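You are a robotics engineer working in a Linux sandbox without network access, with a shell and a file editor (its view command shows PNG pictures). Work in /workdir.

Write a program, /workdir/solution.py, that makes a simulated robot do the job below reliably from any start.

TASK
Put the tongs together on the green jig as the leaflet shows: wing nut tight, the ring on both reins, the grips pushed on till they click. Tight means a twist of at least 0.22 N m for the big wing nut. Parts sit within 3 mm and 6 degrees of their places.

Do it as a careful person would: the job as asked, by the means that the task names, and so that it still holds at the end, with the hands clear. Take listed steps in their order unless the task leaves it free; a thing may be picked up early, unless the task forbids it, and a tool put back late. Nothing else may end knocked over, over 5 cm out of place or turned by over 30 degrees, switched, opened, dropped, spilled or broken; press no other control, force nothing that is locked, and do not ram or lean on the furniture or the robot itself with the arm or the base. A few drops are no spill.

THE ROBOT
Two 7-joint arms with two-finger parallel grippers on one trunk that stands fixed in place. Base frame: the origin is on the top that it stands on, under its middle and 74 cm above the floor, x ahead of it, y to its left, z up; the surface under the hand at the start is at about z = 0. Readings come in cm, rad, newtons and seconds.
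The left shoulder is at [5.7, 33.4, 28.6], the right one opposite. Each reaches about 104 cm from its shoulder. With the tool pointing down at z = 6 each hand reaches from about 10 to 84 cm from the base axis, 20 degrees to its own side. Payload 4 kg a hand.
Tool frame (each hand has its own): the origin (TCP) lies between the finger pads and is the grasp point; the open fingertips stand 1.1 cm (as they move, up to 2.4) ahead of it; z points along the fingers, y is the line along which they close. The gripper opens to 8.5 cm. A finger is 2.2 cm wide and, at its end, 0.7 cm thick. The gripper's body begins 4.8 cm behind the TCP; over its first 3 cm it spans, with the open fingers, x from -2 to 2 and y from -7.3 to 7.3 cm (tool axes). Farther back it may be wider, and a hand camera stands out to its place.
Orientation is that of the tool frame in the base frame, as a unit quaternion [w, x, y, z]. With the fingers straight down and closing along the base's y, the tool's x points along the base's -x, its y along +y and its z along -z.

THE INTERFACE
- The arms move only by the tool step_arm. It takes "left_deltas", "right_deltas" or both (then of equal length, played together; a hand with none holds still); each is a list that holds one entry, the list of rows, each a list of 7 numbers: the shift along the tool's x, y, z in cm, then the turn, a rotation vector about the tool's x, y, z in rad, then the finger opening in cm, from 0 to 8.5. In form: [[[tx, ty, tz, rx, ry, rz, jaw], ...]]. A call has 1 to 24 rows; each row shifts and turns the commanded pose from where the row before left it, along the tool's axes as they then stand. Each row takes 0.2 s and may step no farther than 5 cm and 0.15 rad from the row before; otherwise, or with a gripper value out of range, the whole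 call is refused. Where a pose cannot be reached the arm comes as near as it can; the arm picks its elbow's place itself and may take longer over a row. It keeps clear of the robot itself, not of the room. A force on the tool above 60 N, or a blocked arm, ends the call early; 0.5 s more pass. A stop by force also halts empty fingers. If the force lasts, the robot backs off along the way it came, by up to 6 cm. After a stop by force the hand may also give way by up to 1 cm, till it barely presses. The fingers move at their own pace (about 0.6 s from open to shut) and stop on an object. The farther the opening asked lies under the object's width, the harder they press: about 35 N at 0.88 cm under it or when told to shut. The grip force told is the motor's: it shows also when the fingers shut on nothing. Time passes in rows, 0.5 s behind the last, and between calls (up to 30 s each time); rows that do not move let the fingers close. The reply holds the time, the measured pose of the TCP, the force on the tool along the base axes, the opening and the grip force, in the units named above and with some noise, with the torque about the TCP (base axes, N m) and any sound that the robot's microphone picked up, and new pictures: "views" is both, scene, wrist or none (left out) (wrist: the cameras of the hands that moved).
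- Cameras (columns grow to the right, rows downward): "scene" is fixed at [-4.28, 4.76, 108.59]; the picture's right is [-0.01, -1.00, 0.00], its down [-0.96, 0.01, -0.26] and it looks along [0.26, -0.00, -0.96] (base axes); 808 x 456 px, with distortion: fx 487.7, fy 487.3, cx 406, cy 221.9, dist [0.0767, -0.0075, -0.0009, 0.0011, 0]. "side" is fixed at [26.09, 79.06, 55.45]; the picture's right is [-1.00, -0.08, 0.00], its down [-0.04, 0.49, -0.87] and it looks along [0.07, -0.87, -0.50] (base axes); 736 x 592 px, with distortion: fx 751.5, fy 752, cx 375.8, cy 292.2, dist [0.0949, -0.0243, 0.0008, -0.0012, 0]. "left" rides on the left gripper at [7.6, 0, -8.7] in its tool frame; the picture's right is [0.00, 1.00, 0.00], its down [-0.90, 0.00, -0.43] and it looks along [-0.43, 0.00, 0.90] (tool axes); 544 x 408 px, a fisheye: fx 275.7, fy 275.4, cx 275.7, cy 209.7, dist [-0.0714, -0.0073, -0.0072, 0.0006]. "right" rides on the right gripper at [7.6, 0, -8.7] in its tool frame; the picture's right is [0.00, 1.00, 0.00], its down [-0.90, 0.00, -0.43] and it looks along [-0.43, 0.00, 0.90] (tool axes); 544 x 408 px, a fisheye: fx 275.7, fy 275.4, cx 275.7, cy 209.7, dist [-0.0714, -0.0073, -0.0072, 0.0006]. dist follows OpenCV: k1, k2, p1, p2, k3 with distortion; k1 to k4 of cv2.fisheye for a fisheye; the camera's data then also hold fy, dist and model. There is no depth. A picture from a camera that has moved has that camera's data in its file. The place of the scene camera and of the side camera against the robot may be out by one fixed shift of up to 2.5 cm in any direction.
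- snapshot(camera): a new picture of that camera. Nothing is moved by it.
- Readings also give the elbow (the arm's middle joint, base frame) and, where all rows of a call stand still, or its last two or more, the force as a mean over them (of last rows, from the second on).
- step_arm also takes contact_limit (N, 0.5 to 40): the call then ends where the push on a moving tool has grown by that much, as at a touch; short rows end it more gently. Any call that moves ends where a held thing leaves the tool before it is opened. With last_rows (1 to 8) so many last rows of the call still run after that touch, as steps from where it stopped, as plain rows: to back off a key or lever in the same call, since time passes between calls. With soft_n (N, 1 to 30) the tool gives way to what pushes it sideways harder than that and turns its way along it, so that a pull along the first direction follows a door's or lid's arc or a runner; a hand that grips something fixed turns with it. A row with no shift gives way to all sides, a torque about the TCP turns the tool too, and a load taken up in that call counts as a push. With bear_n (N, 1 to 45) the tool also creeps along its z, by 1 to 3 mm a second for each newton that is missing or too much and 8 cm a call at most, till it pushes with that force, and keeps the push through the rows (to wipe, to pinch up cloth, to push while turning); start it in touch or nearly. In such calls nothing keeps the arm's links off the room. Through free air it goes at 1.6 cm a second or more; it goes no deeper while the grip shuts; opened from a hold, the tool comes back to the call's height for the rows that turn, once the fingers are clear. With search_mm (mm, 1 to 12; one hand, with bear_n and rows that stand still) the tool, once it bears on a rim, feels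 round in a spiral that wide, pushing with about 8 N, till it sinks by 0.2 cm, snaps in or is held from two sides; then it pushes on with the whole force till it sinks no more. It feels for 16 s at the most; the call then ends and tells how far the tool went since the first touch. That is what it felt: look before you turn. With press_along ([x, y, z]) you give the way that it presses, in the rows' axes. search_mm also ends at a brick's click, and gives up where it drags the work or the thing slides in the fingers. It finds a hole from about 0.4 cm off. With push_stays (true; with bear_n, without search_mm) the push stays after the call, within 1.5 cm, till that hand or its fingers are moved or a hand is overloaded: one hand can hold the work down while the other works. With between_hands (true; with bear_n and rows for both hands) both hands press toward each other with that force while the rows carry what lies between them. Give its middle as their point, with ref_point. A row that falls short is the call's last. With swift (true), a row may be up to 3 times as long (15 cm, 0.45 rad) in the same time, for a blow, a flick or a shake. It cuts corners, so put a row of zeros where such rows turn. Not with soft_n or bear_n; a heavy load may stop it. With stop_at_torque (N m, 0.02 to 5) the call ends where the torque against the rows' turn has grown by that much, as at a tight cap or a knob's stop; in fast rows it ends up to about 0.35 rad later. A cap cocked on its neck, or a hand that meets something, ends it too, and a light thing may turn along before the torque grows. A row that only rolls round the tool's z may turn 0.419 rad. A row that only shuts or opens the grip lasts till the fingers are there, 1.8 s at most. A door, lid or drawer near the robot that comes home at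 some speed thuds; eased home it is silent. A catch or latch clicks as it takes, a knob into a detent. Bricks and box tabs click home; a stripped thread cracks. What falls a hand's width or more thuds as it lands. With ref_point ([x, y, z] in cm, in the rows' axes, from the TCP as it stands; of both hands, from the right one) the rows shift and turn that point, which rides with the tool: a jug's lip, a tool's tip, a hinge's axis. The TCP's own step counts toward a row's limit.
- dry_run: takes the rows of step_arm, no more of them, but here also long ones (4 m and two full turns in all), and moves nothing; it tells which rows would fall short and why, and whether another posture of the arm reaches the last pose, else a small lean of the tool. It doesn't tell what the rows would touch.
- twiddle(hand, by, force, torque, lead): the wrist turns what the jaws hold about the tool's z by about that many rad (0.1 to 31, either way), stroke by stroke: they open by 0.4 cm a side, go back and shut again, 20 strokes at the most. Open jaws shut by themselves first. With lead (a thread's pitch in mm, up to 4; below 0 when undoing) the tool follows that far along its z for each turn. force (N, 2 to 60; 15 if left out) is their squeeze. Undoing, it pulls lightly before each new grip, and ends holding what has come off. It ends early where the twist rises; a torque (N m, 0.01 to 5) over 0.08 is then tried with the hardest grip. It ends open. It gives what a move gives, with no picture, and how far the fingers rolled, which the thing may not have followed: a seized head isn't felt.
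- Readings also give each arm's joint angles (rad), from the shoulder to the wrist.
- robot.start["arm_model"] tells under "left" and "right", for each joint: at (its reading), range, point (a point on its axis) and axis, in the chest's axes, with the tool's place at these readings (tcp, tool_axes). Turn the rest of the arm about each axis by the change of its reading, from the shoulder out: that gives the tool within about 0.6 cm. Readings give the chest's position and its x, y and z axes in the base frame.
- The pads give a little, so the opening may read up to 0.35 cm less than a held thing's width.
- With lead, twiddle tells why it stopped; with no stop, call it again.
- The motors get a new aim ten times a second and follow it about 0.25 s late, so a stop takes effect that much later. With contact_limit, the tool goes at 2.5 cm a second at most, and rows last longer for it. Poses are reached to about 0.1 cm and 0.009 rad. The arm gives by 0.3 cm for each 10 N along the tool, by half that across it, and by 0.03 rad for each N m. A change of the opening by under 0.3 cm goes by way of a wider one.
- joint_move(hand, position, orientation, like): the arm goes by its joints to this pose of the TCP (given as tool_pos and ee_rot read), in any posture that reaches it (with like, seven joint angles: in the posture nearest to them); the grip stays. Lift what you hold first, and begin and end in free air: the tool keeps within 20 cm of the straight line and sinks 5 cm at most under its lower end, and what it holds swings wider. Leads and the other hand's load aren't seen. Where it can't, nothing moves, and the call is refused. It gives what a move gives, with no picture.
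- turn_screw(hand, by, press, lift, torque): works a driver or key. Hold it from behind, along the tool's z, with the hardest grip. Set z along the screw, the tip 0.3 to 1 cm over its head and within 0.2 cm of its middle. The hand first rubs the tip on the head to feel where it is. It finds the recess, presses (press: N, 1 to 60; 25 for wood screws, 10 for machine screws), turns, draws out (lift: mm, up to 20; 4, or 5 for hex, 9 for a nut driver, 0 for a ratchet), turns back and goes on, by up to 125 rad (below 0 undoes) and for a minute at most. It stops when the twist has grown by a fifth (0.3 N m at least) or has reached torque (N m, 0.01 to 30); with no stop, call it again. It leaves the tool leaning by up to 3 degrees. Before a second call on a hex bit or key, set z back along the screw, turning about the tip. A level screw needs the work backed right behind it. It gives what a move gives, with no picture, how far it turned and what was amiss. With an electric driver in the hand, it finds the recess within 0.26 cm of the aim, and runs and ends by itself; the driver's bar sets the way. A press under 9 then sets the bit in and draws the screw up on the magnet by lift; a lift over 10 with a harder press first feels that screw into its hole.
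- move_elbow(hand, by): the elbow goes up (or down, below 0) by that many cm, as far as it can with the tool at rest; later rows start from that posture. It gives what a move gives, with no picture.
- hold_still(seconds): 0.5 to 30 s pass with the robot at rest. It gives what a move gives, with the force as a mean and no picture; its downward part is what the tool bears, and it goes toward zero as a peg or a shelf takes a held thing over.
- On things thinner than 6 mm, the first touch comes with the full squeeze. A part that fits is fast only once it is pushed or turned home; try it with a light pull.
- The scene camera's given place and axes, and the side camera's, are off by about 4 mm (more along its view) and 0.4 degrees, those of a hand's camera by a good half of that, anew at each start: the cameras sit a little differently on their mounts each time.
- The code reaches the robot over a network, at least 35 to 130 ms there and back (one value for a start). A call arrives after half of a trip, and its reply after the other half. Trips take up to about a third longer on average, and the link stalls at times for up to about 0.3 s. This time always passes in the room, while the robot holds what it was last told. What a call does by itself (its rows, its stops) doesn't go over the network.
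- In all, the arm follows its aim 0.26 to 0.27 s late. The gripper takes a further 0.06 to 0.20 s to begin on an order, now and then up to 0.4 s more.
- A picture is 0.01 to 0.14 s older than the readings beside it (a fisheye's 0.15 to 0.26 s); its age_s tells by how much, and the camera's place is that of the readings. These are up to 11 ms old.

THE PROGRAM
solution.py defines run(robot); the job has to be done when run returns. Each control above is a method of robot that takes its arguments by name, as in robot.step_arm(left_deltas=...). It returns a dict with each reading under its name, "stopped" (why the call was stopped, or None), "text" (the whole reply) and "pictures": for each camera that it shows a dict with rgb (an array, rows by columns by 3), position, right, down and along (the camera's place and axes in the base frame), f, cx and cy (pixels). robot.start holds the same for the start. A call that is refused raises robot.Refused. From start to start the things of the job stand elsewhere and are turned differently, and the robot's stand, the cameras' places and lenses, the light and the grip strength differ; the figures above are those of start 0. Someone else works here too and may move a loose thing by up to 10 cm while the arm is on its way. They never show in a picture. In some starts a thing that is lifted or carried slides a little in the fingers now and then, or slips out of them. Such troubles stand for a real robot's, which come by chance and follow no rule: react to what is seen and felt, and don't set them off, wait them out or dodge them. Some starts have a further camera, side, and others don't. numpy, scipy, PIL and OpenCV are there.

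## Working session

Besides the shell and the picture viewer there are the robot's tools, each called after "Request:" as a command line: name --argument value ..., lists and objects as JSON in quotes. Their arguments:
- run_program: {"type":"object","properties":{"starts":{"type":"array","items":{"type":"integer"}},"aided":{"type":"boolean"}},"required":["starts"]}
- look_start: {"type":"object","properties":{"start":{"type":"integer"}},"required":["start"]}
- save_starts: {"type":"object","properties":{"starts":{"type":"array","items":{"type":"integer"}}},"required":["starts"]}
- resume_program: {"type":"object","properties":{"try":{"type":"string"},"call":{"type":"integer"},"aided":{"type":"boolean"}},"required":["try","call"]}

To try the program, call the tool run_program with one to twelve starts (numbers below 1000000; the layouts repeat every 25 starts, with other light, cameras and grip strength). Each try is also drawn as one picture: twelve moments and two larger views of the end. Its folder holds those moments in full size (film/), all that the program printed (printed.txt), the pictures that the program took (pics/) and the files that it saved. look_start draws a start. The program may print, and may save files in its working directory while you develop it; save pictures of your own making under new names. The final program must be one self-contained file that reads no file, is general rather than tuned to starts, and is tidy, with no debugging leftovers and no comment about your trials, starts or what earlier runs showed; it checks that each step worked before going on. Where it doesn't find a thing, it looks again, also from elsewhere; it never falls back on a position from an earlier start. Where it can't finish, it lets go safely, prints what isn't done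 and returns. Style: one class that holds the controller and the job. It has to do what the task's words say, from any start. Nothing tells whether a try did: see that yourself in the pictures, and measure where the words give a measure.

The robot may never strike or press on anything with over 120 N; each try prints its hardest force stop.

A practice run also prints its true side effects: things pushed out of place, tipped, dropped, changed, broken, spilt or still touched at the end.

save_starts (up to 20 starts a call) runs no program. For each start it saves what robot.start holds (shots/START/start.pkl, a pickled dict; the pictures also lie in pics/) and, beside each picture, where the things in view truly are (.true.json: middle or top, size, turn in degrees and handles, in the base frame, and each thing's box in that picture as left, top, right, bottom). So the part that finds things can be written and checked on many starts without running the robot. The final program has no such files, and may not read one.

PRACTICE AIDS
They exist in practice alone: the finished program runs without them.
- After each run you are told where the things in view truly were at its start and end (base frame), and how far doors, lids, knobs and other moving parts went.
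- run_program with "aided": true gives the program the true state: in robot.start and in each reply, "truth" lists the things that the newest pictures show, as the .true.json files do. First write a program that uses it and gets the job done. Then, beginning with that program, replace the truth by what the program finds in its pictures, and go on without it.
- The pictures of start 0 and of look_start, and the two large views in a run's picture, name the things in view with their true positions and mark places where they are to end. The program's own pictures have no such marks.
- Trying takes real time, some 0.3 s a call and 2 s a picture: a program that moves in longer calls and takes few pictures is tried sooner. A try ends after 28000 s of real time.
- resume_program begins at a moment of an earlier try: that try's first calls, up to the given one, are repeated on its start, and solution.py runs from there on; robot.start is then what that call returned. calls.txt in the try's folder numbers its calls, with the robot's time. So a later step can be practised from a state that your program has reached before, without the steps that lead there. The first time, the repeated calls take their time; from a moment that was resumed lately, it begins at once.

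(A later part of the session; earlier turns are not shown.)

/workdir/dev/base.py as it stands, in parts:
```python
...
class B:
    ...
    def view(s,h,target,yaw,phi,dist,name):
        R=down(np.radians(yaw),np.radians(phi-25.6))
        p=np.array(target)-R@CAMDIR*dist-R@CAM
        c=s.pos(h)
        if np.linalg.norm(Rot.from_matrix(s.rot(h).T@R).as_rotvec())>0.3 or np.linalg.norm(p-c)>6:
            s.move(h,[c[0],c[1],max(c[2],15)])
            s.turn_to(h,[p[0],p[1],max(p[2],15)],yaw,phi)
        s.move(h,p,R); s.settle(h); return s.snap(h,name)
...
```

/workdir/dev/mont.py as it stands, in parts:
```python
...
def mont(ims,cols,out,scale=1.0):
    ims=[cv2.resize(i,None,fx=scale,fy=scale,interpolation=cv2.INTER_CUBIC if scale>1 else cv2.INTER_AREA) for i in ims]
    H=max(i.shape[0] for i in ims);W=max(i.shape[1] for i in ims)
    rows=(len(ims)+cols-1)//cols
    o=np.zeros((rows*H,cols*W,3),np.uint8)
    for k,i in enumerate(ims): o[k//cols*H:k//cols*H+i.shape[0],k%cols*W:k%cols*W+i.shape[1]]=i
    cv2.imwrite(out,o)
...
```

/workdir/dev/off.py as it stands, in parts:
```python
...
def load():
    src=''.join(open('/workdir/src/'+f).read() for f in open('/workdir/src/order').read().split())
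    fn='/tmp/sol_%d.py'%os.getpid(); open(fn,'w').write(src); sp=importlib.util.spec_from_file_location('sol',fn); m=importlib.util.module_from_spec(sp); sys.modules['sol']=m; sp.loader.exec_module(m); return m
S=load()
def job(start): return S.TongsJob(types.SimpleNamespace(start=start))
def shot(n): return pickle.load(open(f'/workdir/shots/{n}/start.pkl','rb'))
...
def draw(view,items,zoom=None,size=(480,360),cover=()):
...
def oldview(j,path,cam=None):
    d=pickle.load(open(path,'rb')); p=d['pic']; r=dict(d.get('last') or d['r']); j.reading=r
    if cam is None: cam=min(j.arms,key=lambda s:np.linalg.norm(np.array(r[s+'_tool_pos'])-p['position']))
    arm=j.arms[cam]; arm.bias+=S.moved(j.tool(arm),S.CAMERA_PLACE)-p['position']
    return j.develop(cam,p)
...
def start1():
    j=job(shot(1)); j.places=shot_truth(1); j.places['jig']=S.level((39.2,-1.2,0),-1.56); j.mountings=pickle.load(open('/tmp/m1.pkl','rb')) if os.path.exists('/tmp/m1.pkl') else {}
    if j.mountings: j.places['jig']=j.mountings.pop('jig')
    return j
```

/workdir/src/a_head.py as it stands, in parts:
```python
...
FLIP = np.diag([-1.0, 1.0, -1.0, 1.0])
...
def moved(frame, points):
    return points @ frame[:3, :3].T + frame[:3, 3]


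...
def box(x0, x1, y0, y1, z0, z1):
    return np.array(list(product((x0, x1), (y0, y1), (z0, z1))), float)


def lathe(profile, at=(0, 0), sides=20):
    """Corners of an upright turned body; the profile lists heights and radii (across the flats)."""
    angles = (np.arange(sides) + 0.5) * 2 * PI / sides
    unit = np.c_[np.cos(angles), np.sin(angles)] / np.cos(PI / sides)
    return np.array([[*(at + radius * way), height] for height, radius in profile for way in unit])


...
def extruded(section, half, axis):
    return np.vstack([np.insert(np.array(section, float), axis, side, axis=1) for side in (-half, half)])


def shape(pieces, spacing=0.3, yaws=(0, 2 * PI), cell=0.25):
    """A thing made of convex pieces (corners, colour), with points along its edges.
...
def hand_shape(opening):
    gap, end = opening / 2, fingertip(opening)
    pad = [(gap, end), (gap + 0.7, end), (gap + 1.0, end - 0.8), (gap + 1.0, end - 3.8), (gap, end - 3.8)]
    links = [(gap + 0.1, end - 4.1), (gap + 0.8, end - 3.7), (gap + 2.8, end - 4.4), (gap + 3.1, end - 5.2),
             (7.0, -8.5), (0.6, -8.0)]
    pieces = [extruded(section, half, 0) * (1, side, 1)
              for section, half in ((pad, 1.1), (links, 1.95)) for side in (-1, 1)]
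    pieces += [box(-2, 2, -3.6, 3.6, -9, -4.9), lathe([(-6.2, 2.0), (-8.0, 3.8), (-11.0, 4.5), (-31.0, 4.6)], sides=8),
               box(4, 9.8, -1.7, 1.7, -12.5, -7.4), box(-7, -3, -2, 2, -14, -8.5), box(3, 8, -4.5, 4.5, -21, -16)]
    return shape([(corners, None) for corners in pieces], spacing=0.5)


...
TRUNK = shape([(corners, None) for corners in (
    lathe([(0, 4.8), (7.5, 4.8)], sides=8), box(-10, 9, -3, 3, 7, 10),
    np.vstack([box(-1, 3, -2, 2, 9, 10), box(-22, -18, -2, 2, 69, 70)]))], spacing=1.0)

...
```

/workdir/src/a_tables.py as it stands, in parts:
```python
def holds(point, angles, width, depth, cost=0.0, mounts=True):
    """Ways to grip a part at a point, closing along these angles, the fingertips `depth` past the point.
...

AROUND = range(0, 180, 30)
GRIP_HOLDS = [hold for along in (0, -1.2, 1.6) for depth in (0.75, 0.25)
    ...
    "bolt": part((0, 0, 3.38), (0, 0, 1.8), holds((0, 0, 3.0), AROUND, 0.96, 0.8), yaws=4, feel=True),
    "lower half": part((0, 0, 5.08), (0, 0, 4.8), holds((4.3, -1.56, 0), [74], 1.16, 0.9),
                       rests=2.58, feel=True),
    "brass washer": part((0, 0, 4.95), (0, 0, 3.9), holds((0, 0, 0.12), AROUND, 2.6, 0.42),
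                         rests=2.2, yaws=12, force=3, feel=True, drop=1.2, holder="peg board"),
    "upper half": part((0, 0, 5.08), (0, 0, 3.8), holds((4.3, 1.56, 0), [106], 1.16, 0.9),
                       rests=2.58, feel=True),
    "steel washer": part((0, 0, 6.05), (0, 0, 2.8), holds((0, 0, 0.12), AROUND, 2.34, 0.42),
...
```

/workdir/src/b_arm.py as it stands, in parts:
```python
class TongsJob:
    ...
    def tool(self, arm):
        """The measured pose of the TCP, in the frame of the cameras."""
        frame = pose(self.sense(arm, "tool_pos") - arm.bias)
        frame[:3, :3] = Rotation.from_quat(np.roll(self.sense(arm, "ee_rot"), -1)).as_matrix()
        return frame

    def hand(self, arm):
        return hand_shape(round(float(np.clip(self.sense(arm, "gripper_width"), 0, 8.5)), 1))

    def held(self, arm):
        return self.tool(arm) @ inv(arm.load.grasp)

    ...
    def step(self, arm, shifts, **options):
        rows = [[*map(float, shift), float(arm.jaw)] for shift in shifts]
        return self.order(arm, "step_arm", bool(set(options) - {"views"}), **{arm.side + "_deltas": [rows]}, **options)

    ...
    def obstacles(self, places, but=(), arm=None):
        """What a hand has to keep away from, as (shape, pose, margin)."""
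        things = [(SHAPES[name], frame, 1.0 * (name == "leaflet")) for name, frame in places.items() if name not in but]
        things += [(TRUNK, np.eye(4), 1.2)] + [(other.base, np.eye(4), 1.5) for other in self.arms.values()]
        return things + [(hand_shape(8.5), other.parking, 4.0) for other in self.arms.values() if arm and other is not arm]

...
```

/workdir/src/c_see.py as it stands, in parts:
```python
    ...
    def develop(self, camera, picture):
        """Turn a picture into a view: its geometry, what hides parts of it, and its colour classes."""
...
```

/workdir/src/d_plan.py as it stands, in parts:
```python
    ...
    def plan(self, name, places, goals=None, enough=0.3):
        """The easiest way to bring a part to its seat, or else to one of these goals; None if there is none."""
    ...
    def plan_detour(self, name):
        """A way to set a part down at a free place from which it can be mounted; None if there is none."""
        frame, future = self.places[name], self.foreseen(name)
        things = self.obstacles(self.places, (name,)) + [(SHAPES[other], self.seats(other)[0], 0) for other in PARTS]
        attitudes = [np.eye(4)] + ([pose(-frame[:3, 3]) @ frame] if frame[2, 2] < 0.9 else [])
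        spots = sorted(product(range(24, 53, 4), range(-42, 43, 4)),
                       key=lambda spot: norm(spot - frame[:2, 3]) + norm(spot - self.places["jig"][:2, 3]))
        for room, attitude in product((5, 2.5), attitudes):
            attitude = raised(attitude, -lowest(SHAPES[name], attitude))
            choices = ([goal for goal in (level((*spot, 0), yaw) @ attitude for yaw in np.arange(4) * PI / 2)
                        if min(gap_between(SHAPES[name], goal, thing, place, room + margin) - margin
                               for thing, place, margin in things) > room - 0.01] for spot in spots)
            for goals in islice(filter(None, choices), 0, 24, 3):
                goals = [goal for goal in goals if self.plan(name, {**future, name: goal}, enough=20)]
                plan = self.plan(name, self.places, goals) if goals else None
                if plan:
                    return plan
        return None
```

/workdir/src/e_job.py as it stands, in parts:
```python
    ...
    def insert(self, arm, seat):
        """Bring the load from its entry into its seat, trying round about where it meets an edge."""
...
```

View /tmp/a.png

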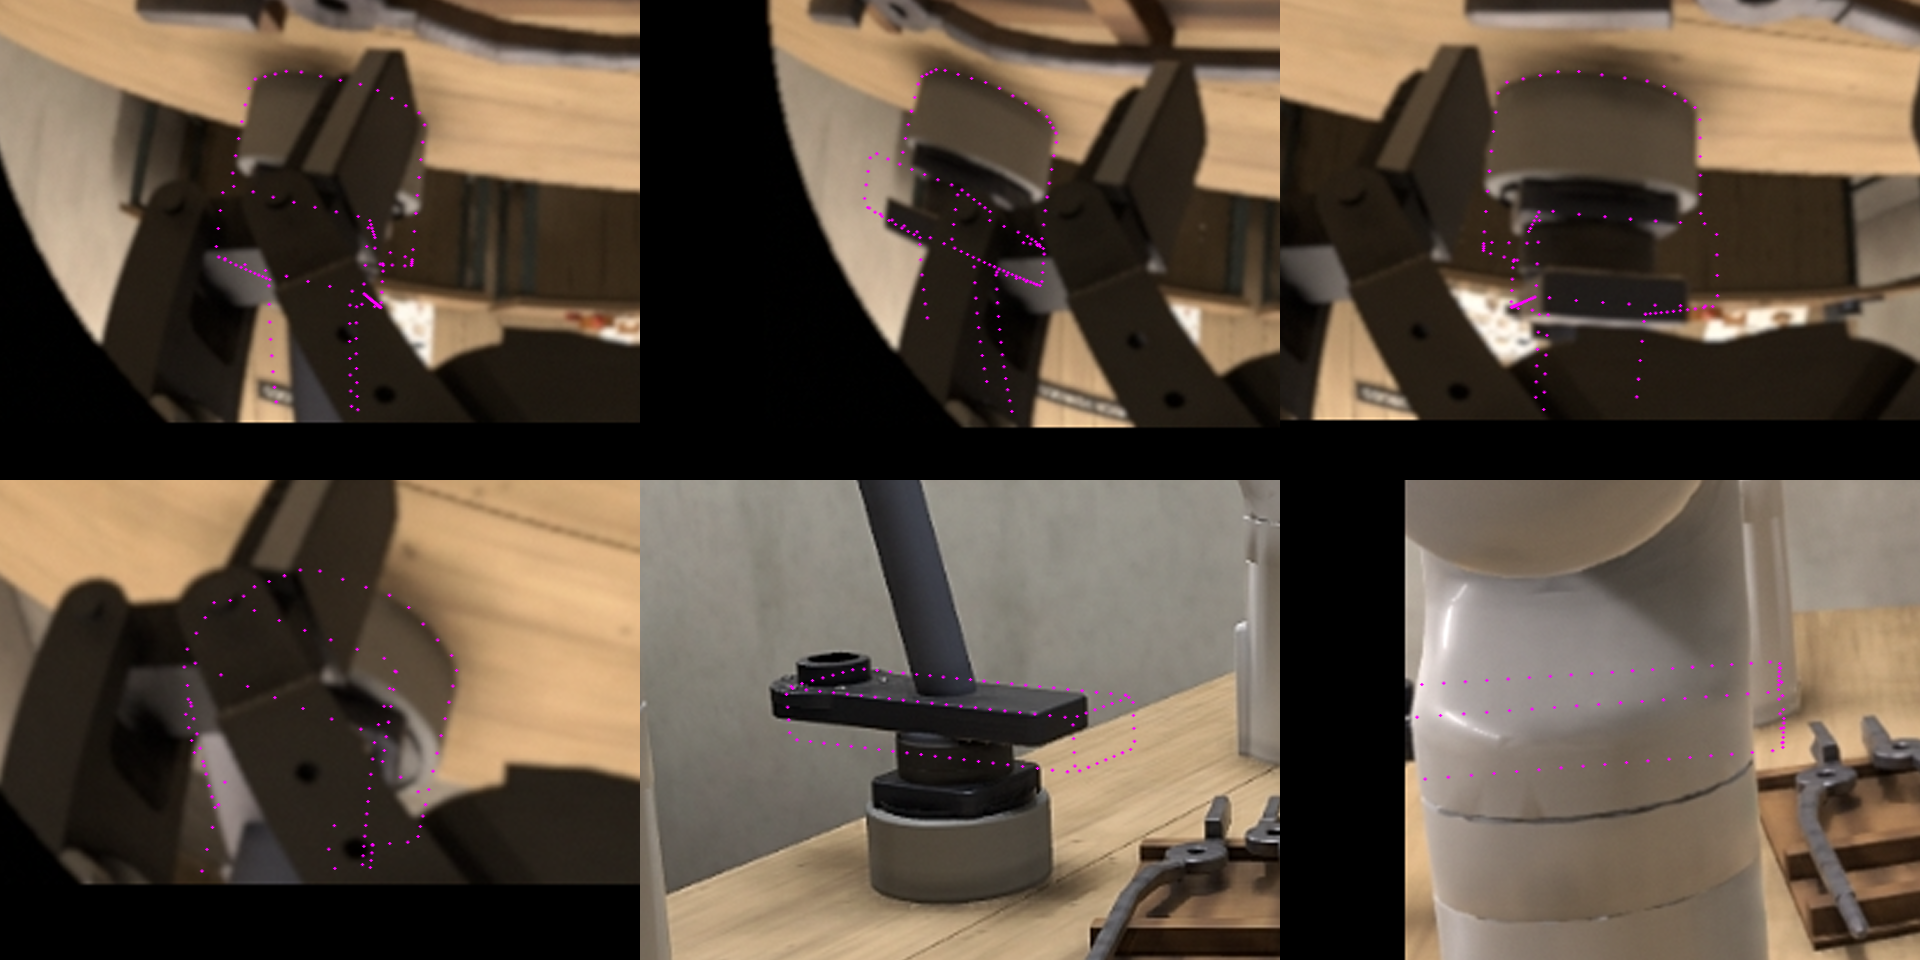

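```bash
cd /workdir/src; python3 - <<'E'
s=open('a_head.py').read()
a=s.index('    links = [(gap + 0.1'); b=s.index('    pieces = [extruded(section, half, 0)')
s=s[:a]+'''    swing = 0.6 - np.arcsin((gap - 0.49) / 5.715)
    y, z = 3.06 + 3.17 * np.cos(swing), -8.35 + 3.17 * np.sin(swing)
    links = [(gap + 0.1, end - 4.1), (gap + 0.8, end - 3.7), (gap + 2.8, end - 4.4), (gap + 3.1, end - 5.2),
             (y + 0.7, z + 0.3), (y + 0.5, z - 0.6), (3.0, -9.2), (0.6, -8.0)]
'''+s[b:]
s=s.replace("lathe([(0, 4.8), (7.5, 4.8)], sides=8), box(-10, 9, -3, 3, 7, 10),","lathe([(0, 4.7), (6.3, 4.7), (9, 3)], sides=12), box(-10, 7.2, -2.4, 2.4, 8.7, 10.4),")
s=s.replace("box(-22, -18, -2, 2, 69, 70)]))], spacing=1.0)","box(-22, -18, -2, 2, 69, 70)]))], spacing=0.8)")
open('a_head.py','w').write(s)
s=open('a_tables.py').read()
s=s.replace('''AROUND =''','''def rein_holds(side):
    return (holds((4.3, 1.56 * side, 0), [90 + 16 * side], 1.16, 0.9)
            + holds((6.6, 2.03 * side, 0), [90 + 10 * side], 1.1, 0.9, 0.8)
            + holds((9.5, 2.32 * side, 0), [90], 1.0, 0.35, 2.5))


AROUND =''')
s=s.replace("holds((4.3, -1.56, 0), [74], 1.16, 0.9),\n                       rests","rein_holds(-1), rests").replace("holds((4.3, 1.56, 0), [106], 1.16, 0.9),\n                       rests","rein_holds(1), rests")
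open('a_tables.py','w').write(s)
s=open('b_arm.py').read().replace("(TRUNK, np.eye(4), 1.2)","(TRUNK, np.eye(4), 0.7)"); open('b_arm.py','w').write(s)
E
cd /workdir; python3 - <<'E'
import sys; sys.path.insert(0,'/workdir/dev')
from off import *
j=start1(); ims=[]; T=S.shape([(S.box(-10,7.2,-2.4,2.4,8.7,10.4),None)],.5)
for n in ('t4','t2'):
    v=oldview(j,f'runs/004_start1/{n}.pkl'); ims.append(draw(v,[(T,np.eye(4))],zoom=30,size=(640,480)))
s=shot(1); j=job(s); v=j.develop('side',s['pictures']['side']); 
for f in ('runs/006_start1/w1_side.pkl',):
    d=pickle.load(open('runs/019_start1/g_side.pkl','rb')); j.reading=d['last']; v=j.develop('side',d['pic']); a=j.arms['right']
    ims.append(draw(v,[(j.hand(a),j.tool(a))],zoom=10,size=(640,480)))
mont(ims,3,'/tmp/a.png')
E
time python3 /tmp/p1.py
```

```text
0 20s: ASIDE wing nut l  168/ 0>  90/ 0 o1.8 c2.2 [44. 18.] | upper h l  106/ 0> 106/ 0 o2.7 c1.7 1s | ring r -179/ 0> -90/ 0 o8.1 c3.6 1s
1 68s: ASIDE wing nut r -114/ 0> -90/ 0 o3.2 c0.8 [28. 14.] | upper h r  124/ 0> 106/ 0 o2.7 c1.7 0s | first g r  -78/ 0> -90/ 0 o3.7 c2.0 0s
2 9s: upper h r  -93/ 0> -74/ 0 o2.7 c1.8 1s | wing nu r  -93/ 0> -90/ 0 o3.2 c1.6 0s | ring r -170/ 0> -90/ 0 o8.1 c2.2 1s | first g r  120/30>  90/30 o3.7 c5.8 4s
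3 12s: ASIDE wing nut r -127/ 0> -90/ 0 o3.2 c0.7 [ 40. -30.] | lower h r  -78/ 0>-100/ 0 o2.6 c1.7 1s | upper h r  128/ 0> 106/ 0 o2.7 c1.6 1s | ring l   89/ 0>  90/ 0 o8.1 c1.8 0s | first g r -118/15> -90/15 o3.7 c3.0 1s | second  l   92/ 0>  90/ 0 o3.7 c1.9 1s
4 23s: ASIDE wing nut r -148/ 0> 180/ 0 o3.2 c0.8 [ 44. -34.] | bolt r -125/15>-150/15 o2.5 c2.3 4s | upper h l  115/ 0> 106/ 0 o2.7 c1.7 1s | first g l   65/45>  90/45 o3.7 c7.3 9s
5 6s: bolt r  128/15> 120/15 o2.5 c3.8 3s | upper h r  129/ 0> 106/ 0 o2.7 c1.6 0s
6 4s: upper h l  102/ 0> 106/ 0 o2.7 c1.7 0s | first g r  120/15>  90/15 o3.7 c3.1 1s
7 19s: ASIDE wing nut l  -98/15> -90/15 o3.2 c3.9 [ 24. -30.] | lower h l   86/15>  80/15 o2.6 c3.6 1s | upper h l  112/ 0> 106/ 0 o2.7 c1.7 0s | wing nu l   90/ 0> 150/ 0 o3.2 c2.0 0s | first g r  -55/15> -90/15 o3.7 c5.9 3s
8 7s: upper h r  -73/ 0> -74/ 0 o2.7 c1.8 0s | wing nu r -171/ 0> -60/ 0 o3.2 c4.3 1s | first g l -104/30> -90/30 o3.7 c3.9 3s
9 6s: upper h l  115/ 0> 106/ 0 o2.7 c1.7 0s | first g l -120/30> -90/30 o3.7 c4.1 1s
10 4s: upper h l  100/ 0> 106/ 0 o2.7 c1.7 1s
11 4s: upper h r  116/ 0> 106/ 0 o2.7 c1.7 1s | ring r  -89/15> -90/15 o8.1 c3.1 1s | first g r -118/ 0> -90/ 0 o3.7 c1.4 0s
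12 14s: ASIDE wing nut r -136/30>-180/30 o3.2 c4.2 [ 24. -30.] | upper h r  127/ 0> 106/ 0 o2.7 c1.6 0s | wing nu l   -0/ 0> -90/ 0 o3.2 c2.4 0s | first g r  -91/ 0> -90/ 0 o3.7 c1.3 0s
13 45s: ASIDE wing nut r   99/15>  90/15 o3.2 c2.8 [ 44. -30.] | upper h l  101/ 0> 106/ 0 o2.7 c1.7 0s | first g l -127/15> -90/15 o3.7 c3.8 1s | second  r  -69/ 0> -90/ 0 o3.7 c1.6 0s
14 9s: ASIDE ring r -106/ 0> 180/ 0 o2.9 c0.9 [ 44. -38.] | upper h l  115/ 0> 106/ 0 o2.7 c1.7 0s | first g l  112/30>  90/30 o3.7 c3.9 3s | second  r -108/ 0> -90/ 0 o3.7 c2.2 1s
real	2m19.950s
user	4m6.123s
sys	0m0.254s
```

View /tmp/a.png

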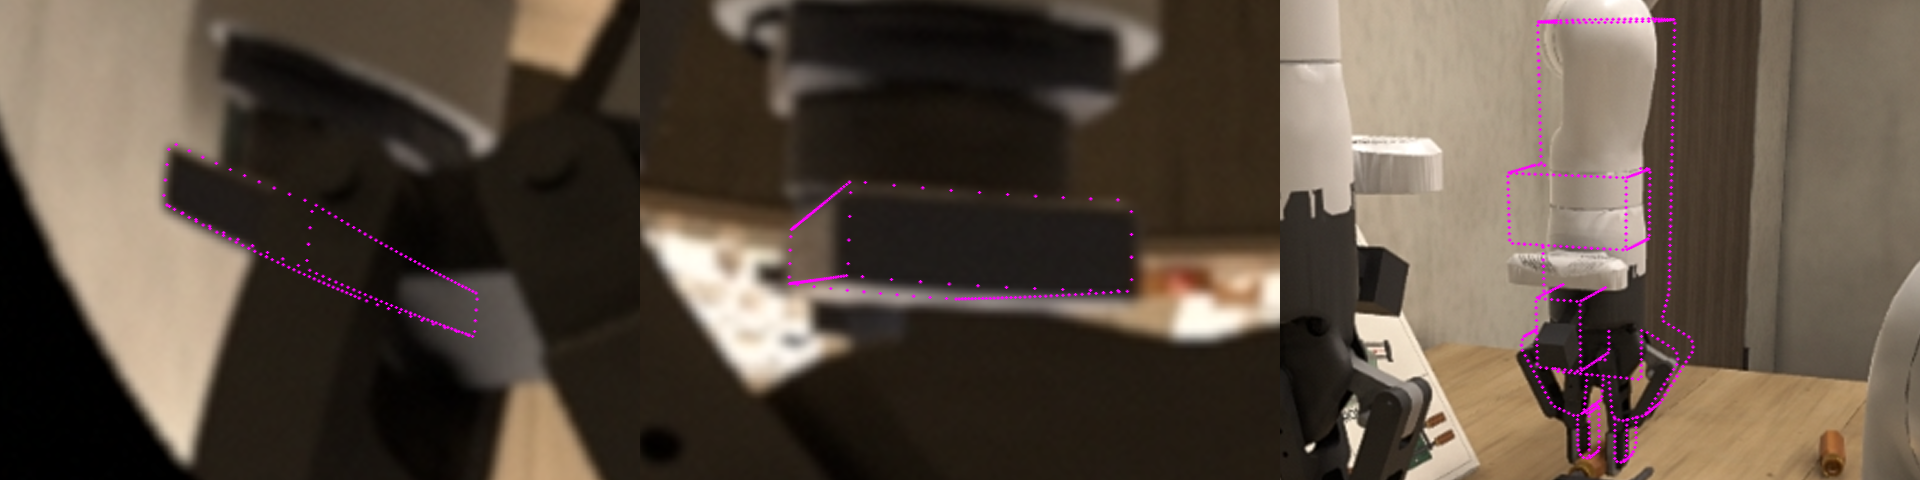

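```bash
cd /workdir; python3 - <<'E'
s=open('src/a_head.py').read().replace("box(3, 8, -4.5, 4.5, -21, -16)","box(3, 8.4, -4.7, 4.7, -16, -12.5)"); open('src/a_head.py','w').write(s)
s=open('src/d_plan.py').read()
s=s.replace('''        spots = sorted(product(range(24, 53, 4), range(-42, 43, 4)),
                       key=lambda spot: norm(spot - frame[:2, 3]) + norm(spot - self.places["jig"][:2, 3]))
''','''        spots = [spot for spot in product(range(22, 55, 4), range(-42, 43, 4))
                 if all(norm(spot - arm.shoulder[:2]) > 28 for arm in self.arms.values())]
        spots.sort(key=lambda spot: norm(spot - frame[:2, 3]) + norm(spot - self.places["jig"][:2, 3]))
''')
open('src/d_plan.py','w').write(s)
E
cat > dev/debug.py <<'E'


# ---- development add-on
import pickle as _pk, time as _tm, traceback as _tb, copy as _cp
np.set_printoptions(precision=2, suppress=True, linewidth=200)
_LOG = open("log.txt", "w", buffering=1); _T0 = _tm.time(); _C0 = _tm.process_time()
def _log(*a): print(*a, file=_LOG)
def _show(T): return "[%.2f %.2f %.2f|%.1f %.1f %.1f]" % (*T[:3, 3], *Rotation.from_matrix(T[:3, :3]).as_euler("xyz", degrees=True))
_Base = TongsJob
class TongsJob(_Base):
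    n = 0; calls = 0; depth = 0
    def rel(self, T): return _show(inv(self.places["jig"]) @ T) if "jig" in self.places else _show(T)
    def truth(self, name):
        key = name.split()[-1] if "washer" not in name else name
        J = self.places.get("jig", np.eye(4))
        return " ".join("T%s y%.0f t%.0f" % (moved(inv(J), np.array(t["centre"], float)), t["yaw"] - np.degrees(np.arctan2(J[1, 0], J[0, 0])), t["tilt"]) for t in self.reading.get("truth", []) if key in t["name"])
    def order(self, arm, control, yielding=False, **a):
        want = arm.aim; self.calls += 1
        try: return super().order(arm, control, yielding, **a)
        finally:
            r = self.reading; t = self.tool(arm); rows = a.get(arm.side + "_deltas", [[]])[0]
            _log("   #%d %s %s%s" % (self.calls, arm.side[0], control[:4], len(rows) or ""), {k: v for k, v in a.items() if k in ("bear_n", "search_mm", "contact_limit", "stop_at_torque")} or "",
                 self.rel(t @ FLIP), "e", (t - want)[:3, 3], "F", r[arm.side + "_force"], "Tz", r[arm.side + "_ft_torque"][2], "w", r[arm.side + "_gripper_width"],
                 ("held " + self.rel(self.held(arm))) if arm.load else "", (r["stopped"] or "")[:150], *["%s=%s" % (k, v) for k, v in r.items() if not k.startswith(("left", "right", "chest")) and k not in ("stopped", "text", "time", "pictures", "truth", "arm_model")])
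    def develop(self, camera, picture):
        self.n += 1; self.calls += camera == "scene"
        state = dict(places=self.places, mountings=self.mountings, table_colours=self.table_colours, mounted=self.mounted, fallen=self.fallen,
                     arms={s: dict(bias=a.bias, aim=a.aim, jaw=a.jaw, load=a.load and vars(a.load)) for s, a in self.arms.items()})
        _pk.dump(dict(cam=camera, pic={**picture, "rgb": cv2.imencode(".png", picture["rgb"])[1]}, reading={k: v for k, v in self.reading.items() if k != "pictures"}, state=state), open("v%03d.pkl" % self.n, "wb"))
        v = super().develop(camera, picture); v.n = self.n
        return v
    def fit(self, views, name, frame, *a, **k):
        f = super().fit(views, name, frame, *a, **k)
        if not self.depth: _log("  fit v%d" % views[0].n, name, self.rel(f.pose), "d", _show(inv(frame) @ f.pose), "q%.2f s%.2f c%.2f seen%.2f" % (f.quality, f.support, f.contrast, f.seen), self.truth(name))
        return f
    def spot(self, view, name, *a):
        self.depth += 1
        try: f = super().spot(view, name, *a)
        finally: self.depth -= 1
        _log("  spot v%d" % view.n, name, a[1:], self.rel(f.pose), "q%.2f seen%.2f" % (f.quality, f.seen), self.truth(name))
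        return f
    def calibrate(self, arm):
        super().calibrate(arm); _log(" CAL", arm.side, "jig", _show(self.places["jig"]), "mount", _show(self.mountings[arm.side]), "bias", arm.bias)
    def pick(self, plan):
        _log(" PICK", plan.load.name, plan.arm.side, "cost %.1f" % plan.cost, "open", plan.load.opening, "grasp", _show(plan.load.grasp @ FLIP), "goal", self.rel(plan.goal)); super().pick(plan)
    def attempt(self, step, *a, **k):
        def logged(*a):
            _log("STEP", step.__name__, *a, "call", self.calls, "t %.0f real %.0f cpu %.0f" % (self.reading["time"], _tm.time() - _T0, _tm.process_time() - _C0))
            try: return step(*a)
            except Exception as e:
                _log("SETBACK", repr(e)[:300]); raise
        return super().attempt(logged, *a, **k)
def run(robot):
    _pk.dump({k: v for k, v in robot.start.items() if k != "pictures"}, open("start.pkl", "wb"))
    job = TongsJob(robot)
    try: job.run()
    except Exception: _log(_tb.format_exc()); raise
    finally:
        _log("END t %.0f real %.0f cpu %.0f" % (job.reading["time"], _tm.time() - _T0, _tm.process_time() - _C0))
        if "jig" in job.places: _log("JIG", _show(job.places["jig"]))
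E
cat > dev/build.sh <<'E'
#!/bin/bash
cd /workdir/src; cat $(cat order) > ../solution.py; [ "$1" = final ] || cat ../dev/debug.py >> ../solution.py; python3 -m py_compile ../solution.py && wc -l ../solution.py
E
chmod +x dev/build.sh; dev/build.sh; df -h /workdir | tail -1
```

```text
1212 ../solution.py
/dev/vda        252G  1.9G   80G   3% /
```

Request:
run_program --starts '[1]' --aided true

```text
start 1: the program ran to its end; ended at 182 s after 47 calls; force stops 0; side effects: none; picture: runs/021_start1/film.png
truly, at the start (base frame, cm): pivot bolt middle [40.5, 17.0, 2.2], turned 108.0 degrees; grooved tong half middle [18.6, -9.3, 2.6], turned -119.0 degrees; brass washer middle [36.8, 31.2, 2.3], turned -112.0 degrees; grooved tong half middle [23.9, -7.6, 2.6], turned 124.0 degrees; steel washer middle [34.5, 25.6, 2.3], turned -112.0 degrees; rein ring middle [49.2, 9.3, 1.0], turned -179.0 degrees; big wing nut middle [36.5, -20.7, 1.1], turned 66.0 degrees; wooden grip middle [27.4, -47.6, 1.1], turned -78.0 degrees; wooden grip middle [39.6, -38.2, 1.1], turned -103.0 degrees; leaflet middle [67.2, -13.1, 13.3], turned -93.0 degrees; peg board middle [35.6, 28.4, 1.4], turned -112.0 degrees; tong rest middle [20.8, -6.9, 1.1], turned -72.0 degrees
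truly, at the end (base frame, cm): pivot bolt middle [40.5, 17.0, 2.2], turned 108.0 degrees; grooved tong half middle [18.6, -9.3, 2.6], turned -119.0 degrees; brass washer middle [36.8, 31.2, 2.3], turned -112.0 degrees; grooved tong half middle [23.9, -7.6, 2.6], turned 124.0 degrees; steel washer middle [34.5, 25.6, 2.3], turned -112.0 degrees; rein ring middle [49.2, 9.3, 1.0], turned -179.0 degrees; big wing nut middle [36.4, -20.7, 1.1], turned 67.0 degrees; wooden grip middle [27.4, -47.6, 1.1], turned -78.0 degrees; wooden grip middle [39.6, -38.2, 1.1], turned -103.0 degrees; peg board middle [35.6, 28.4, 1.4], turned -112.0 degrees
Trying again: the wing nut has left the fingers.
Giving up: the right hand did not get where it was sent (stopped in row 1 (right hand): the held thing left the tool; the commanded pose is now the measured one). Not in place: bolt, lower half, brass washer, upper half, steel washer, wing nut, ring, first grip, second grip.
```

```bash
cd /workdir; cut -c1-260 runs/021_start1/log.txt; ls runs
```

```text
STEP survey call 0 t 0 real 0 cpu 0
   #1 r join  [35.00 -42.97 30.01|-0.2 0.0 -179.9] e [0.   0.03 0.01] F [-0.1, 0.0, -0.1] Tz -0.01 w 8.5  
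   #2 l join  [35.00 43.01 30.02|0.0 -0.1 179.9] e [0.   0.01 0.02] F [0.5, 0.6, 0.8] Tz -0.01 w 8.5  
  spot v1 leaflet () [68.90 -11.84 0.00|0.0 0.0 -92.6] q0.69 seen0.55 
  spot v1 jig () [40.86 0.69 0.00|0.0 0.0 -90.1] q0.75 seen0.94 
   #4 r join  [8.03 0.02 20.06|-0.3 -0.1 -90.2] e [ 0.02 -0.03  0.06] F [-0.5, -1.2, -0.1] Tz 0.0 w 8.5  
   #5 r step2  [8.00 0.02 20.05|0.2 -0.2 -90.2] e [ 0.02 -0.    0.05] F [0.1, 0.1, 0.4] Tz -0.02 w 8.5  
   #6 r join  [-1.04 0.00 11.91|0.1 0.0 -90.2] e [ 0.    0.04 -0.09] F [-0.3, 0.5, -0.4] Tz 0.0 w 8.5  
   #7 r step2  [-1.00 0.00 11.96|-0.1 -0.0 -90.2] e [ 0.    0.   -0.04] F [0.3, 0.6, 0.4] Tz 0.01 w 8.5  
   #8 r step1  [-1.05 -0.00 12.43|-0.1 -0.0 -90.2] e [-0.    0.05  0.05] F [-0.4, 1.0, 0.7] Tz -0.01 w 8.5  
   #9 r join  [-2.00 -0.03 12.01|0.2 -0.0 0.3] e [-0.03  0.    0.01] F [-0.4, 0.0, -0.3] Tz 0.01 w 8.5  
   #10 r step2  [-1.99 -0.03 12.00|0.1 -0.1 0.3] e [-0.03 -0.01  0.  ] F [0.5, 0.7, 0.6] Tz 0.0 w 8.5  
   #11 r step1  [-2.03 0.16 12.46|0.2 0.0 0.1] e [0.16 0.03 0.08] F [0.8, 0.4, 0.2] Tz -0.02 w 8.5  
   #12 r join  [12.01 0.04 12.96|0.2 -0.1 90.1] e [ 0.04 -0.01 -0.04] F [0.1, -0.5, -0.5] Tz -0.01 w 8.5  
   #13 r step2  [12.00 0.04 12.95|0.2 -0.1 90.0] e [ 0.04 -0.   -0.05] F [0.1, 0.4, -0.1] Tz 0.0 w 8.5  
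   #14 r join  [13.01 0.04 12.00|-0.2 0.1 179.9] e [ 0.04 -0.01 -0.  ] F [-0.7, -0.7, 0.2] Tz 0.0 w 8.5  
   #15 r step2  [13.01 0.04 12.00|-0.2 0.1 179.9] e [ 0.04 -0.01 -0.  ] F [-0.2, 0.2, 0.1] Tz -0.01 w 8.5  
  spot v2 jig (6,) [1.96 -1.22 0.00|0.0 0.0 0.3] q0.72 seen0.89 
  fit v2 jig [1.75 -1.30 0.00|0.0 0.0 0.0] d [-0.21 -0.07 0.00|0.0 0.0 -0.2] q0.68 s0.72 c0.61 seen0.87 
 CAL right jig [39.56 -1.06 0.00|0.0 0.0 -90.1] mount [-0.26 -0.02 0.01|-0.2 0.1 0.1] bias [-0.04  0.05  0.02]
   #16 r step1  [11.23 1.24 12.37|-0.2 -0.0 179.9] e [-0.04  0.02 -0.01] F [-0.3, 1.2, -0.1] Tz 0.0 w 8.5  
   #17 r join  [41.96 -4.51 30.02|-0.0 0.1 -90.3] e [ 0.02 -0.01  0.02] F [-0.9, 0.3, 0.4] Tz 0.0 w 8.5  
   #18 l join  [8.01 0.02 19.96|0.1 -0.2 -90.2] e [ 0.02 -0.01 -0.04] F [0.4, 0.9, 0.3] Tz 0.01 w 8.5  
   #19 l step2  [7.99 0.03 20.00|0.2 -0.2 -90.1] e [0.03 0.01 0.  ] F [0.4, 0.1, -0.4] Tz 0.02 w 8.5  
   #20 l join  [-1.02 -0.03 11.94|0.2 0.2 -90.2] e [-0.03  0.02 -0.06] F [0.4, 0.3, -1.3] Tz -0.04 w 8.5  
   #21 l step2  [-1.00 -0.01 11.94|0.2 0.2 -90.2] e [-0.01  0.   -0.06] F [0.7, -0.3, 0.3] Tz -0.02 w 8.5  
   #22 l step1  [-1.07 0.03 12.43|0.2 0.2 -90.2] e [0.03 0.07 0.05] F [-0.2, 0.1, 0.1] Tz -0.03 w 8.5  
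   #23 l join  [-2.02 -0.02 12.00|0.2 0.1 -0.0] e [-0.02  0.02 -0.  ] F [0.2, 0.5, 0.4] Tz 0.0 w 8.5  
   #24 l step2  [-2.02 -0.01 12.01|0.2 0.1 -0.0] e [-0.01  0.02  0.01] F [-0.4, 0.8, -0.1] Tz 0.0 w 8.5  
   #25 l step1  [-1.94 0.07 12.35|0.1 0.1 -0.0] e [ 0.07 -0.06 -0.03] F [-0.4, 0.2, 0.2] Tz 0.0 w 8.5  
   #26 l join  [11.98 0.03 12.99|0.0 0.0 90.2] e [ 0.03  0.02 -0.01] F [-1.3, 0.3, 0.1] Tz 0.0 w 8.5  
   #27 l step2  [11.98 0.02 12.99|0.0 0.0 90.2] e [ 0.02  0.02 -0.01] F [0.8, 0.7, -0.4] Tz 0.0 w 8.5  
   #28 l join  [13.00 0.05 12.02|0.0 0.0 -179.8] e [ 0.05 -0.    0.02] F [-0.2, -0.5, -1.6] Tz 0.02 w 8.5  
   #29 l step2  [13.00 0.05 12.01|0.0 0.0 -179.9] e [ 0.05 -0.    0.01] F [0.1, -0.4, -0.1] Tz -0.02 w 8.5  
  spot v7 jig (6,) [-0.21 0.20 0.00|0.0 0.0 0.1] q0.77 seen0.91 
  fit v7 jig [-0.09 -0.12 0.00|0.0 0.0 -0.0] d [0.12 -0.32 0.00|0.0 0.0 -0.1] q0.75 s0.78 c0.66 seen0.87 
 CAL left jig [39.44 -0.97 0.00|0.0 0.0 -90.1] mount [0.06 0.18 0.23|-0.2 0.1 -0.0] bias [ 0.08 -0.02 -0.04]
   #30 l step1  [13.10 0.11 12.36|0.0 0.0 -179.9] e [-0.01 -0.01 -0.02] F [0.7, 0.2, -0.7] Tz 0.01 w 8.5  
   #31 l join  [-44.02 -4.44 30.00|0.0 0.0 -89.9] e [ 0.05  0.05 -0.  ] F [0.3, 0.3, -0.1] Tz -0.01 w 8.5  
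   #33 r step2  [42.04 -4.37 30.02|-0.0 0.1 -90.3] e [ 0.03 -0.    0.02] F [0.9, 0.1, -0.1] Tz 0.04 w 8.5  
   #34 l step2  [-44.01 -4.44 30.01|0.0 0.0 -90.0] e [0.05 0.04 0.01] F [-0.6, -0.2, -0.1] Tz 0.0 w 8.5  
  fit v12 jig [0.00 0.00 0.00|0.0 0.0 0.0] d [0.00 0.00 0.00|0.0 0.0 0.0] q0.75 s0.81 c0.61 seen0.94 
  spot v12 leaflet () [11.94 28.03 0.00|0.0 0.0 -2.4] q0.78 seen0.55 
  spot v12 lower half () [0.44 -22.81 2.58|0.0 0.0 18.4] q0.73 seen0.87 T[  8.35 -20.83   2.6 ] y-29 t90 T[  6.65 -15.54   2.6 ] y214 t90
  spot v12 upper half () [-0.94 -18.66 2.58|0.0 0.0 18.2] q0.76 seen0.87 T[  8.35 -20.83   2.6 ] y-29 t90 T[  6.65 -15.54   2.6 ] y214 t90
  spot v12 first grip () [37.04 0.12 1.10|0.0 0.0 -14.3] q0.84 seen0.92 T[ 46.64 -11.99   1.1 ] y12 t90 T[37.23  0.2   1.1 ] y-13 t90
  spot v12 second grip () [46.40 -12.06 1.10|0.0 0.0 12.2] q0.81 seen0.91 T[ 46.64 -11.99   1.1 ] y12 t90 T[37.23  0.2   1.1 ] y-13 t90
  spot v12 peg board () [-29.35 -3.91 0.00|0.0 0.0 157.9] q0.69 seen1.00 T[-29.37  -3.88   1.4 ] y-22 t0
  spot v12 brass washer (np.float64(6.078194176270157),) [-31.99 -2.85 2.20|0.0 0.0 90.0] q0.90 seen0.87 T[-32.17  -2.68   2.3 ] y-22 t0
  spot v12 steel washer (np.float64(6.078194176270157),) [-26.48 -5.07 2.20|0.0 0.0 90.1] q0.95 seen0.88 T[-26.57  -4.97   2.3 ] y-22 t0
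  spot v12 ring () [-10.26 9.59 1.00|0.0 0.0 90.8] q0.80 seen1.00 T[-10.28   9.74   1.  ] y-89 t0
  spot v12 bolt () [-17.91 0.88 0.00|0.0 0.0 110.9] q0.76 seen0.96 T[-17.97   1.04   2.2 ] y198 t0
  spot v12 wing nut () [19.70 -3.00 0.00|0.0 0.0 156.6] q0.65 seen0.79 T[19.73 -2.92  1.1 ] y156 t0
STEP keep_at_hand wing nut call 34 t 118 real 120 cpu 22
   #35 r join  [19.65 -3.05 12.36|0.0 0.2 90.1] e [-0.05  0.05 -0.02] F [-0.2, -0.6, -0.5] Tz -0.01 w 8.5  
   #36 r step2  [19.67 -3.03 12.37|-0.0 0.2 90.0] e [-0.03  0.03 -0.01] F [-0.4, 0.3, -0.9] Tz -0.01 w 8.5  
   #37 r step2  [19.67 -3.03 12.37|-0.0 0.2 90.0] e [-0.03  0.03 -0.01] F [0.5, -0.1, 0.5] Tz -0.01 w 8.5  
  fit v15 wing nut [19.85 -2.93 0.00|0.0 0.0 156.4] d [-0.11 -0.13 0.00|0.0 0.0 -0.2] q0.55 s0.58 c0.49 seen0.83 T[19.73 -2.92  1.1 ] y156 t0
  spot v15 wing nut (2,) [19.85 -2.93 0.00|0.0 0.0 156.4] q0.55 seen0.83 T[19.73 -2.92  1.1 ] y156 t0
  spot v15 wing nut (13,) [19.85 -2.93 0.00|0.0 0.0 156.4] q0.55 seen0.83 T[19.73 -2.92  1.1 ] y156 t0
  fit v15 upper half [-0.87 -18.51 2.58|0.0 0.0 18.1] d [0.11 0.12 0.00|0.0 0.0 -0.1] q0.66 s0.62 c0.77 seen0.44 T[  8.35 -20.83   2.6 ] y-29 t90 T[  6.65 -15.54   2.6 ] y214 t90
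 PICK wing nut right cost 0.5 open 3.2 grasp [0.00 0.00 2.54|0.0 0.0 -0.0] goal [21.02 10.58 0.00|0.0 0.0 -179.9]
   #38 r join  [19.91 -2.97 12.37|-0.1 0.1 156.6] e [-0.03 -0.05 -0.01] F [-0.4, 0.3, -0.7] Tz 0.02 w 8.5  
   #39 r step14 {'contact_limit': 6} [19.92 -2.90 5.66|0.0 0.0 156.6] e [ 0.04 -0.06  0.01] F [0.5, 0.6, -0.6] Tz -0.02 w 3.23  
   #40 r step2  [19.91 -2.89 5.71|-0.1 0.1 156.6] e [ 0.05 -0.05  0.06] F [0.0, 0.0, -0.3] Tz -0.02 w 3.23  
  fit v16 wing nut [19.93 -2.89 0.00|0.0 0.0 156.4] d [-0.05 -0.07 0.00|0.0 0.0 0.0] q0.61 s0.60 c0.63 seen0.83 T[19.73 -2.92  1.1 ] y156 t0
   #41 r step1  [19.95 -2.86 5.58|-0.1 0.1 156.6] e [ 0.03 -0.02 -0.07] F [-0.6, 0.2, -0.7] Tz 0.03 w 3.23  
   #42 r step9 {'contact_limit': 5} [19.91 -2.92 2.34|0.0 0.0 156.6] e [-0.03  0.02 -0.2 ] F [0.2, -0.6, -0.5] Tz 0.01 w 3.23  
   #43 r step2  [19.86 -2.91 2.38|0.0 0.0 156.6] e [-0.02  0.07 -0.16] F [0.5, 0.3, -0.5] Tz 0.01 w 1.78  
   #44 r step3  [19.93 -2.93 3.88|0.0 0.0 156.6] e [-0.04  0.   -0.16] F [0.1, -0.7, -0.1] Tz 0.0 w 0.47  
SETBACK RuntimeError('the wing nut has left the fingers')
   #45 r step6  [19.92 -2.88 3.87|-0.1 0.1 156.6] e [ 0.01  0.01 -8.51] F [0.5, -1.0, 0.3] Tz 0.04 w 0.47  stopped in row 1 (right hand): the held thing left the tool; the commanded pose is now the measured one stopped in row 1 (right hand)=the held thing left
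   #46 r step6  [19.81 -2.93 12.44|-0.1 0.1 156.6] e [-0.05  0.11  0.06] F [0.5, 0.5, 0.8] Tz 0.02 w 0.47  
   #47 r join  [42.03 -4.39 30.02|-0.0 0.2 -90.0] e [0.   0.   0.02] F [0.2, -0.4, -0.4] Tz 0.0 w 0.47  
END t 182 real 180 cpu 27
JIG [39.44 -0.97 0.00|0.0 0.0 -90.1]
003_start0
004_start1
005_start1
006_start1
007_start1
008_start1
009_start1
010_start1
011_start1
012_start1
013_start1
014_start1
015_start1
016_start1
017_start1
018_start1
019_start1
021_start1
```

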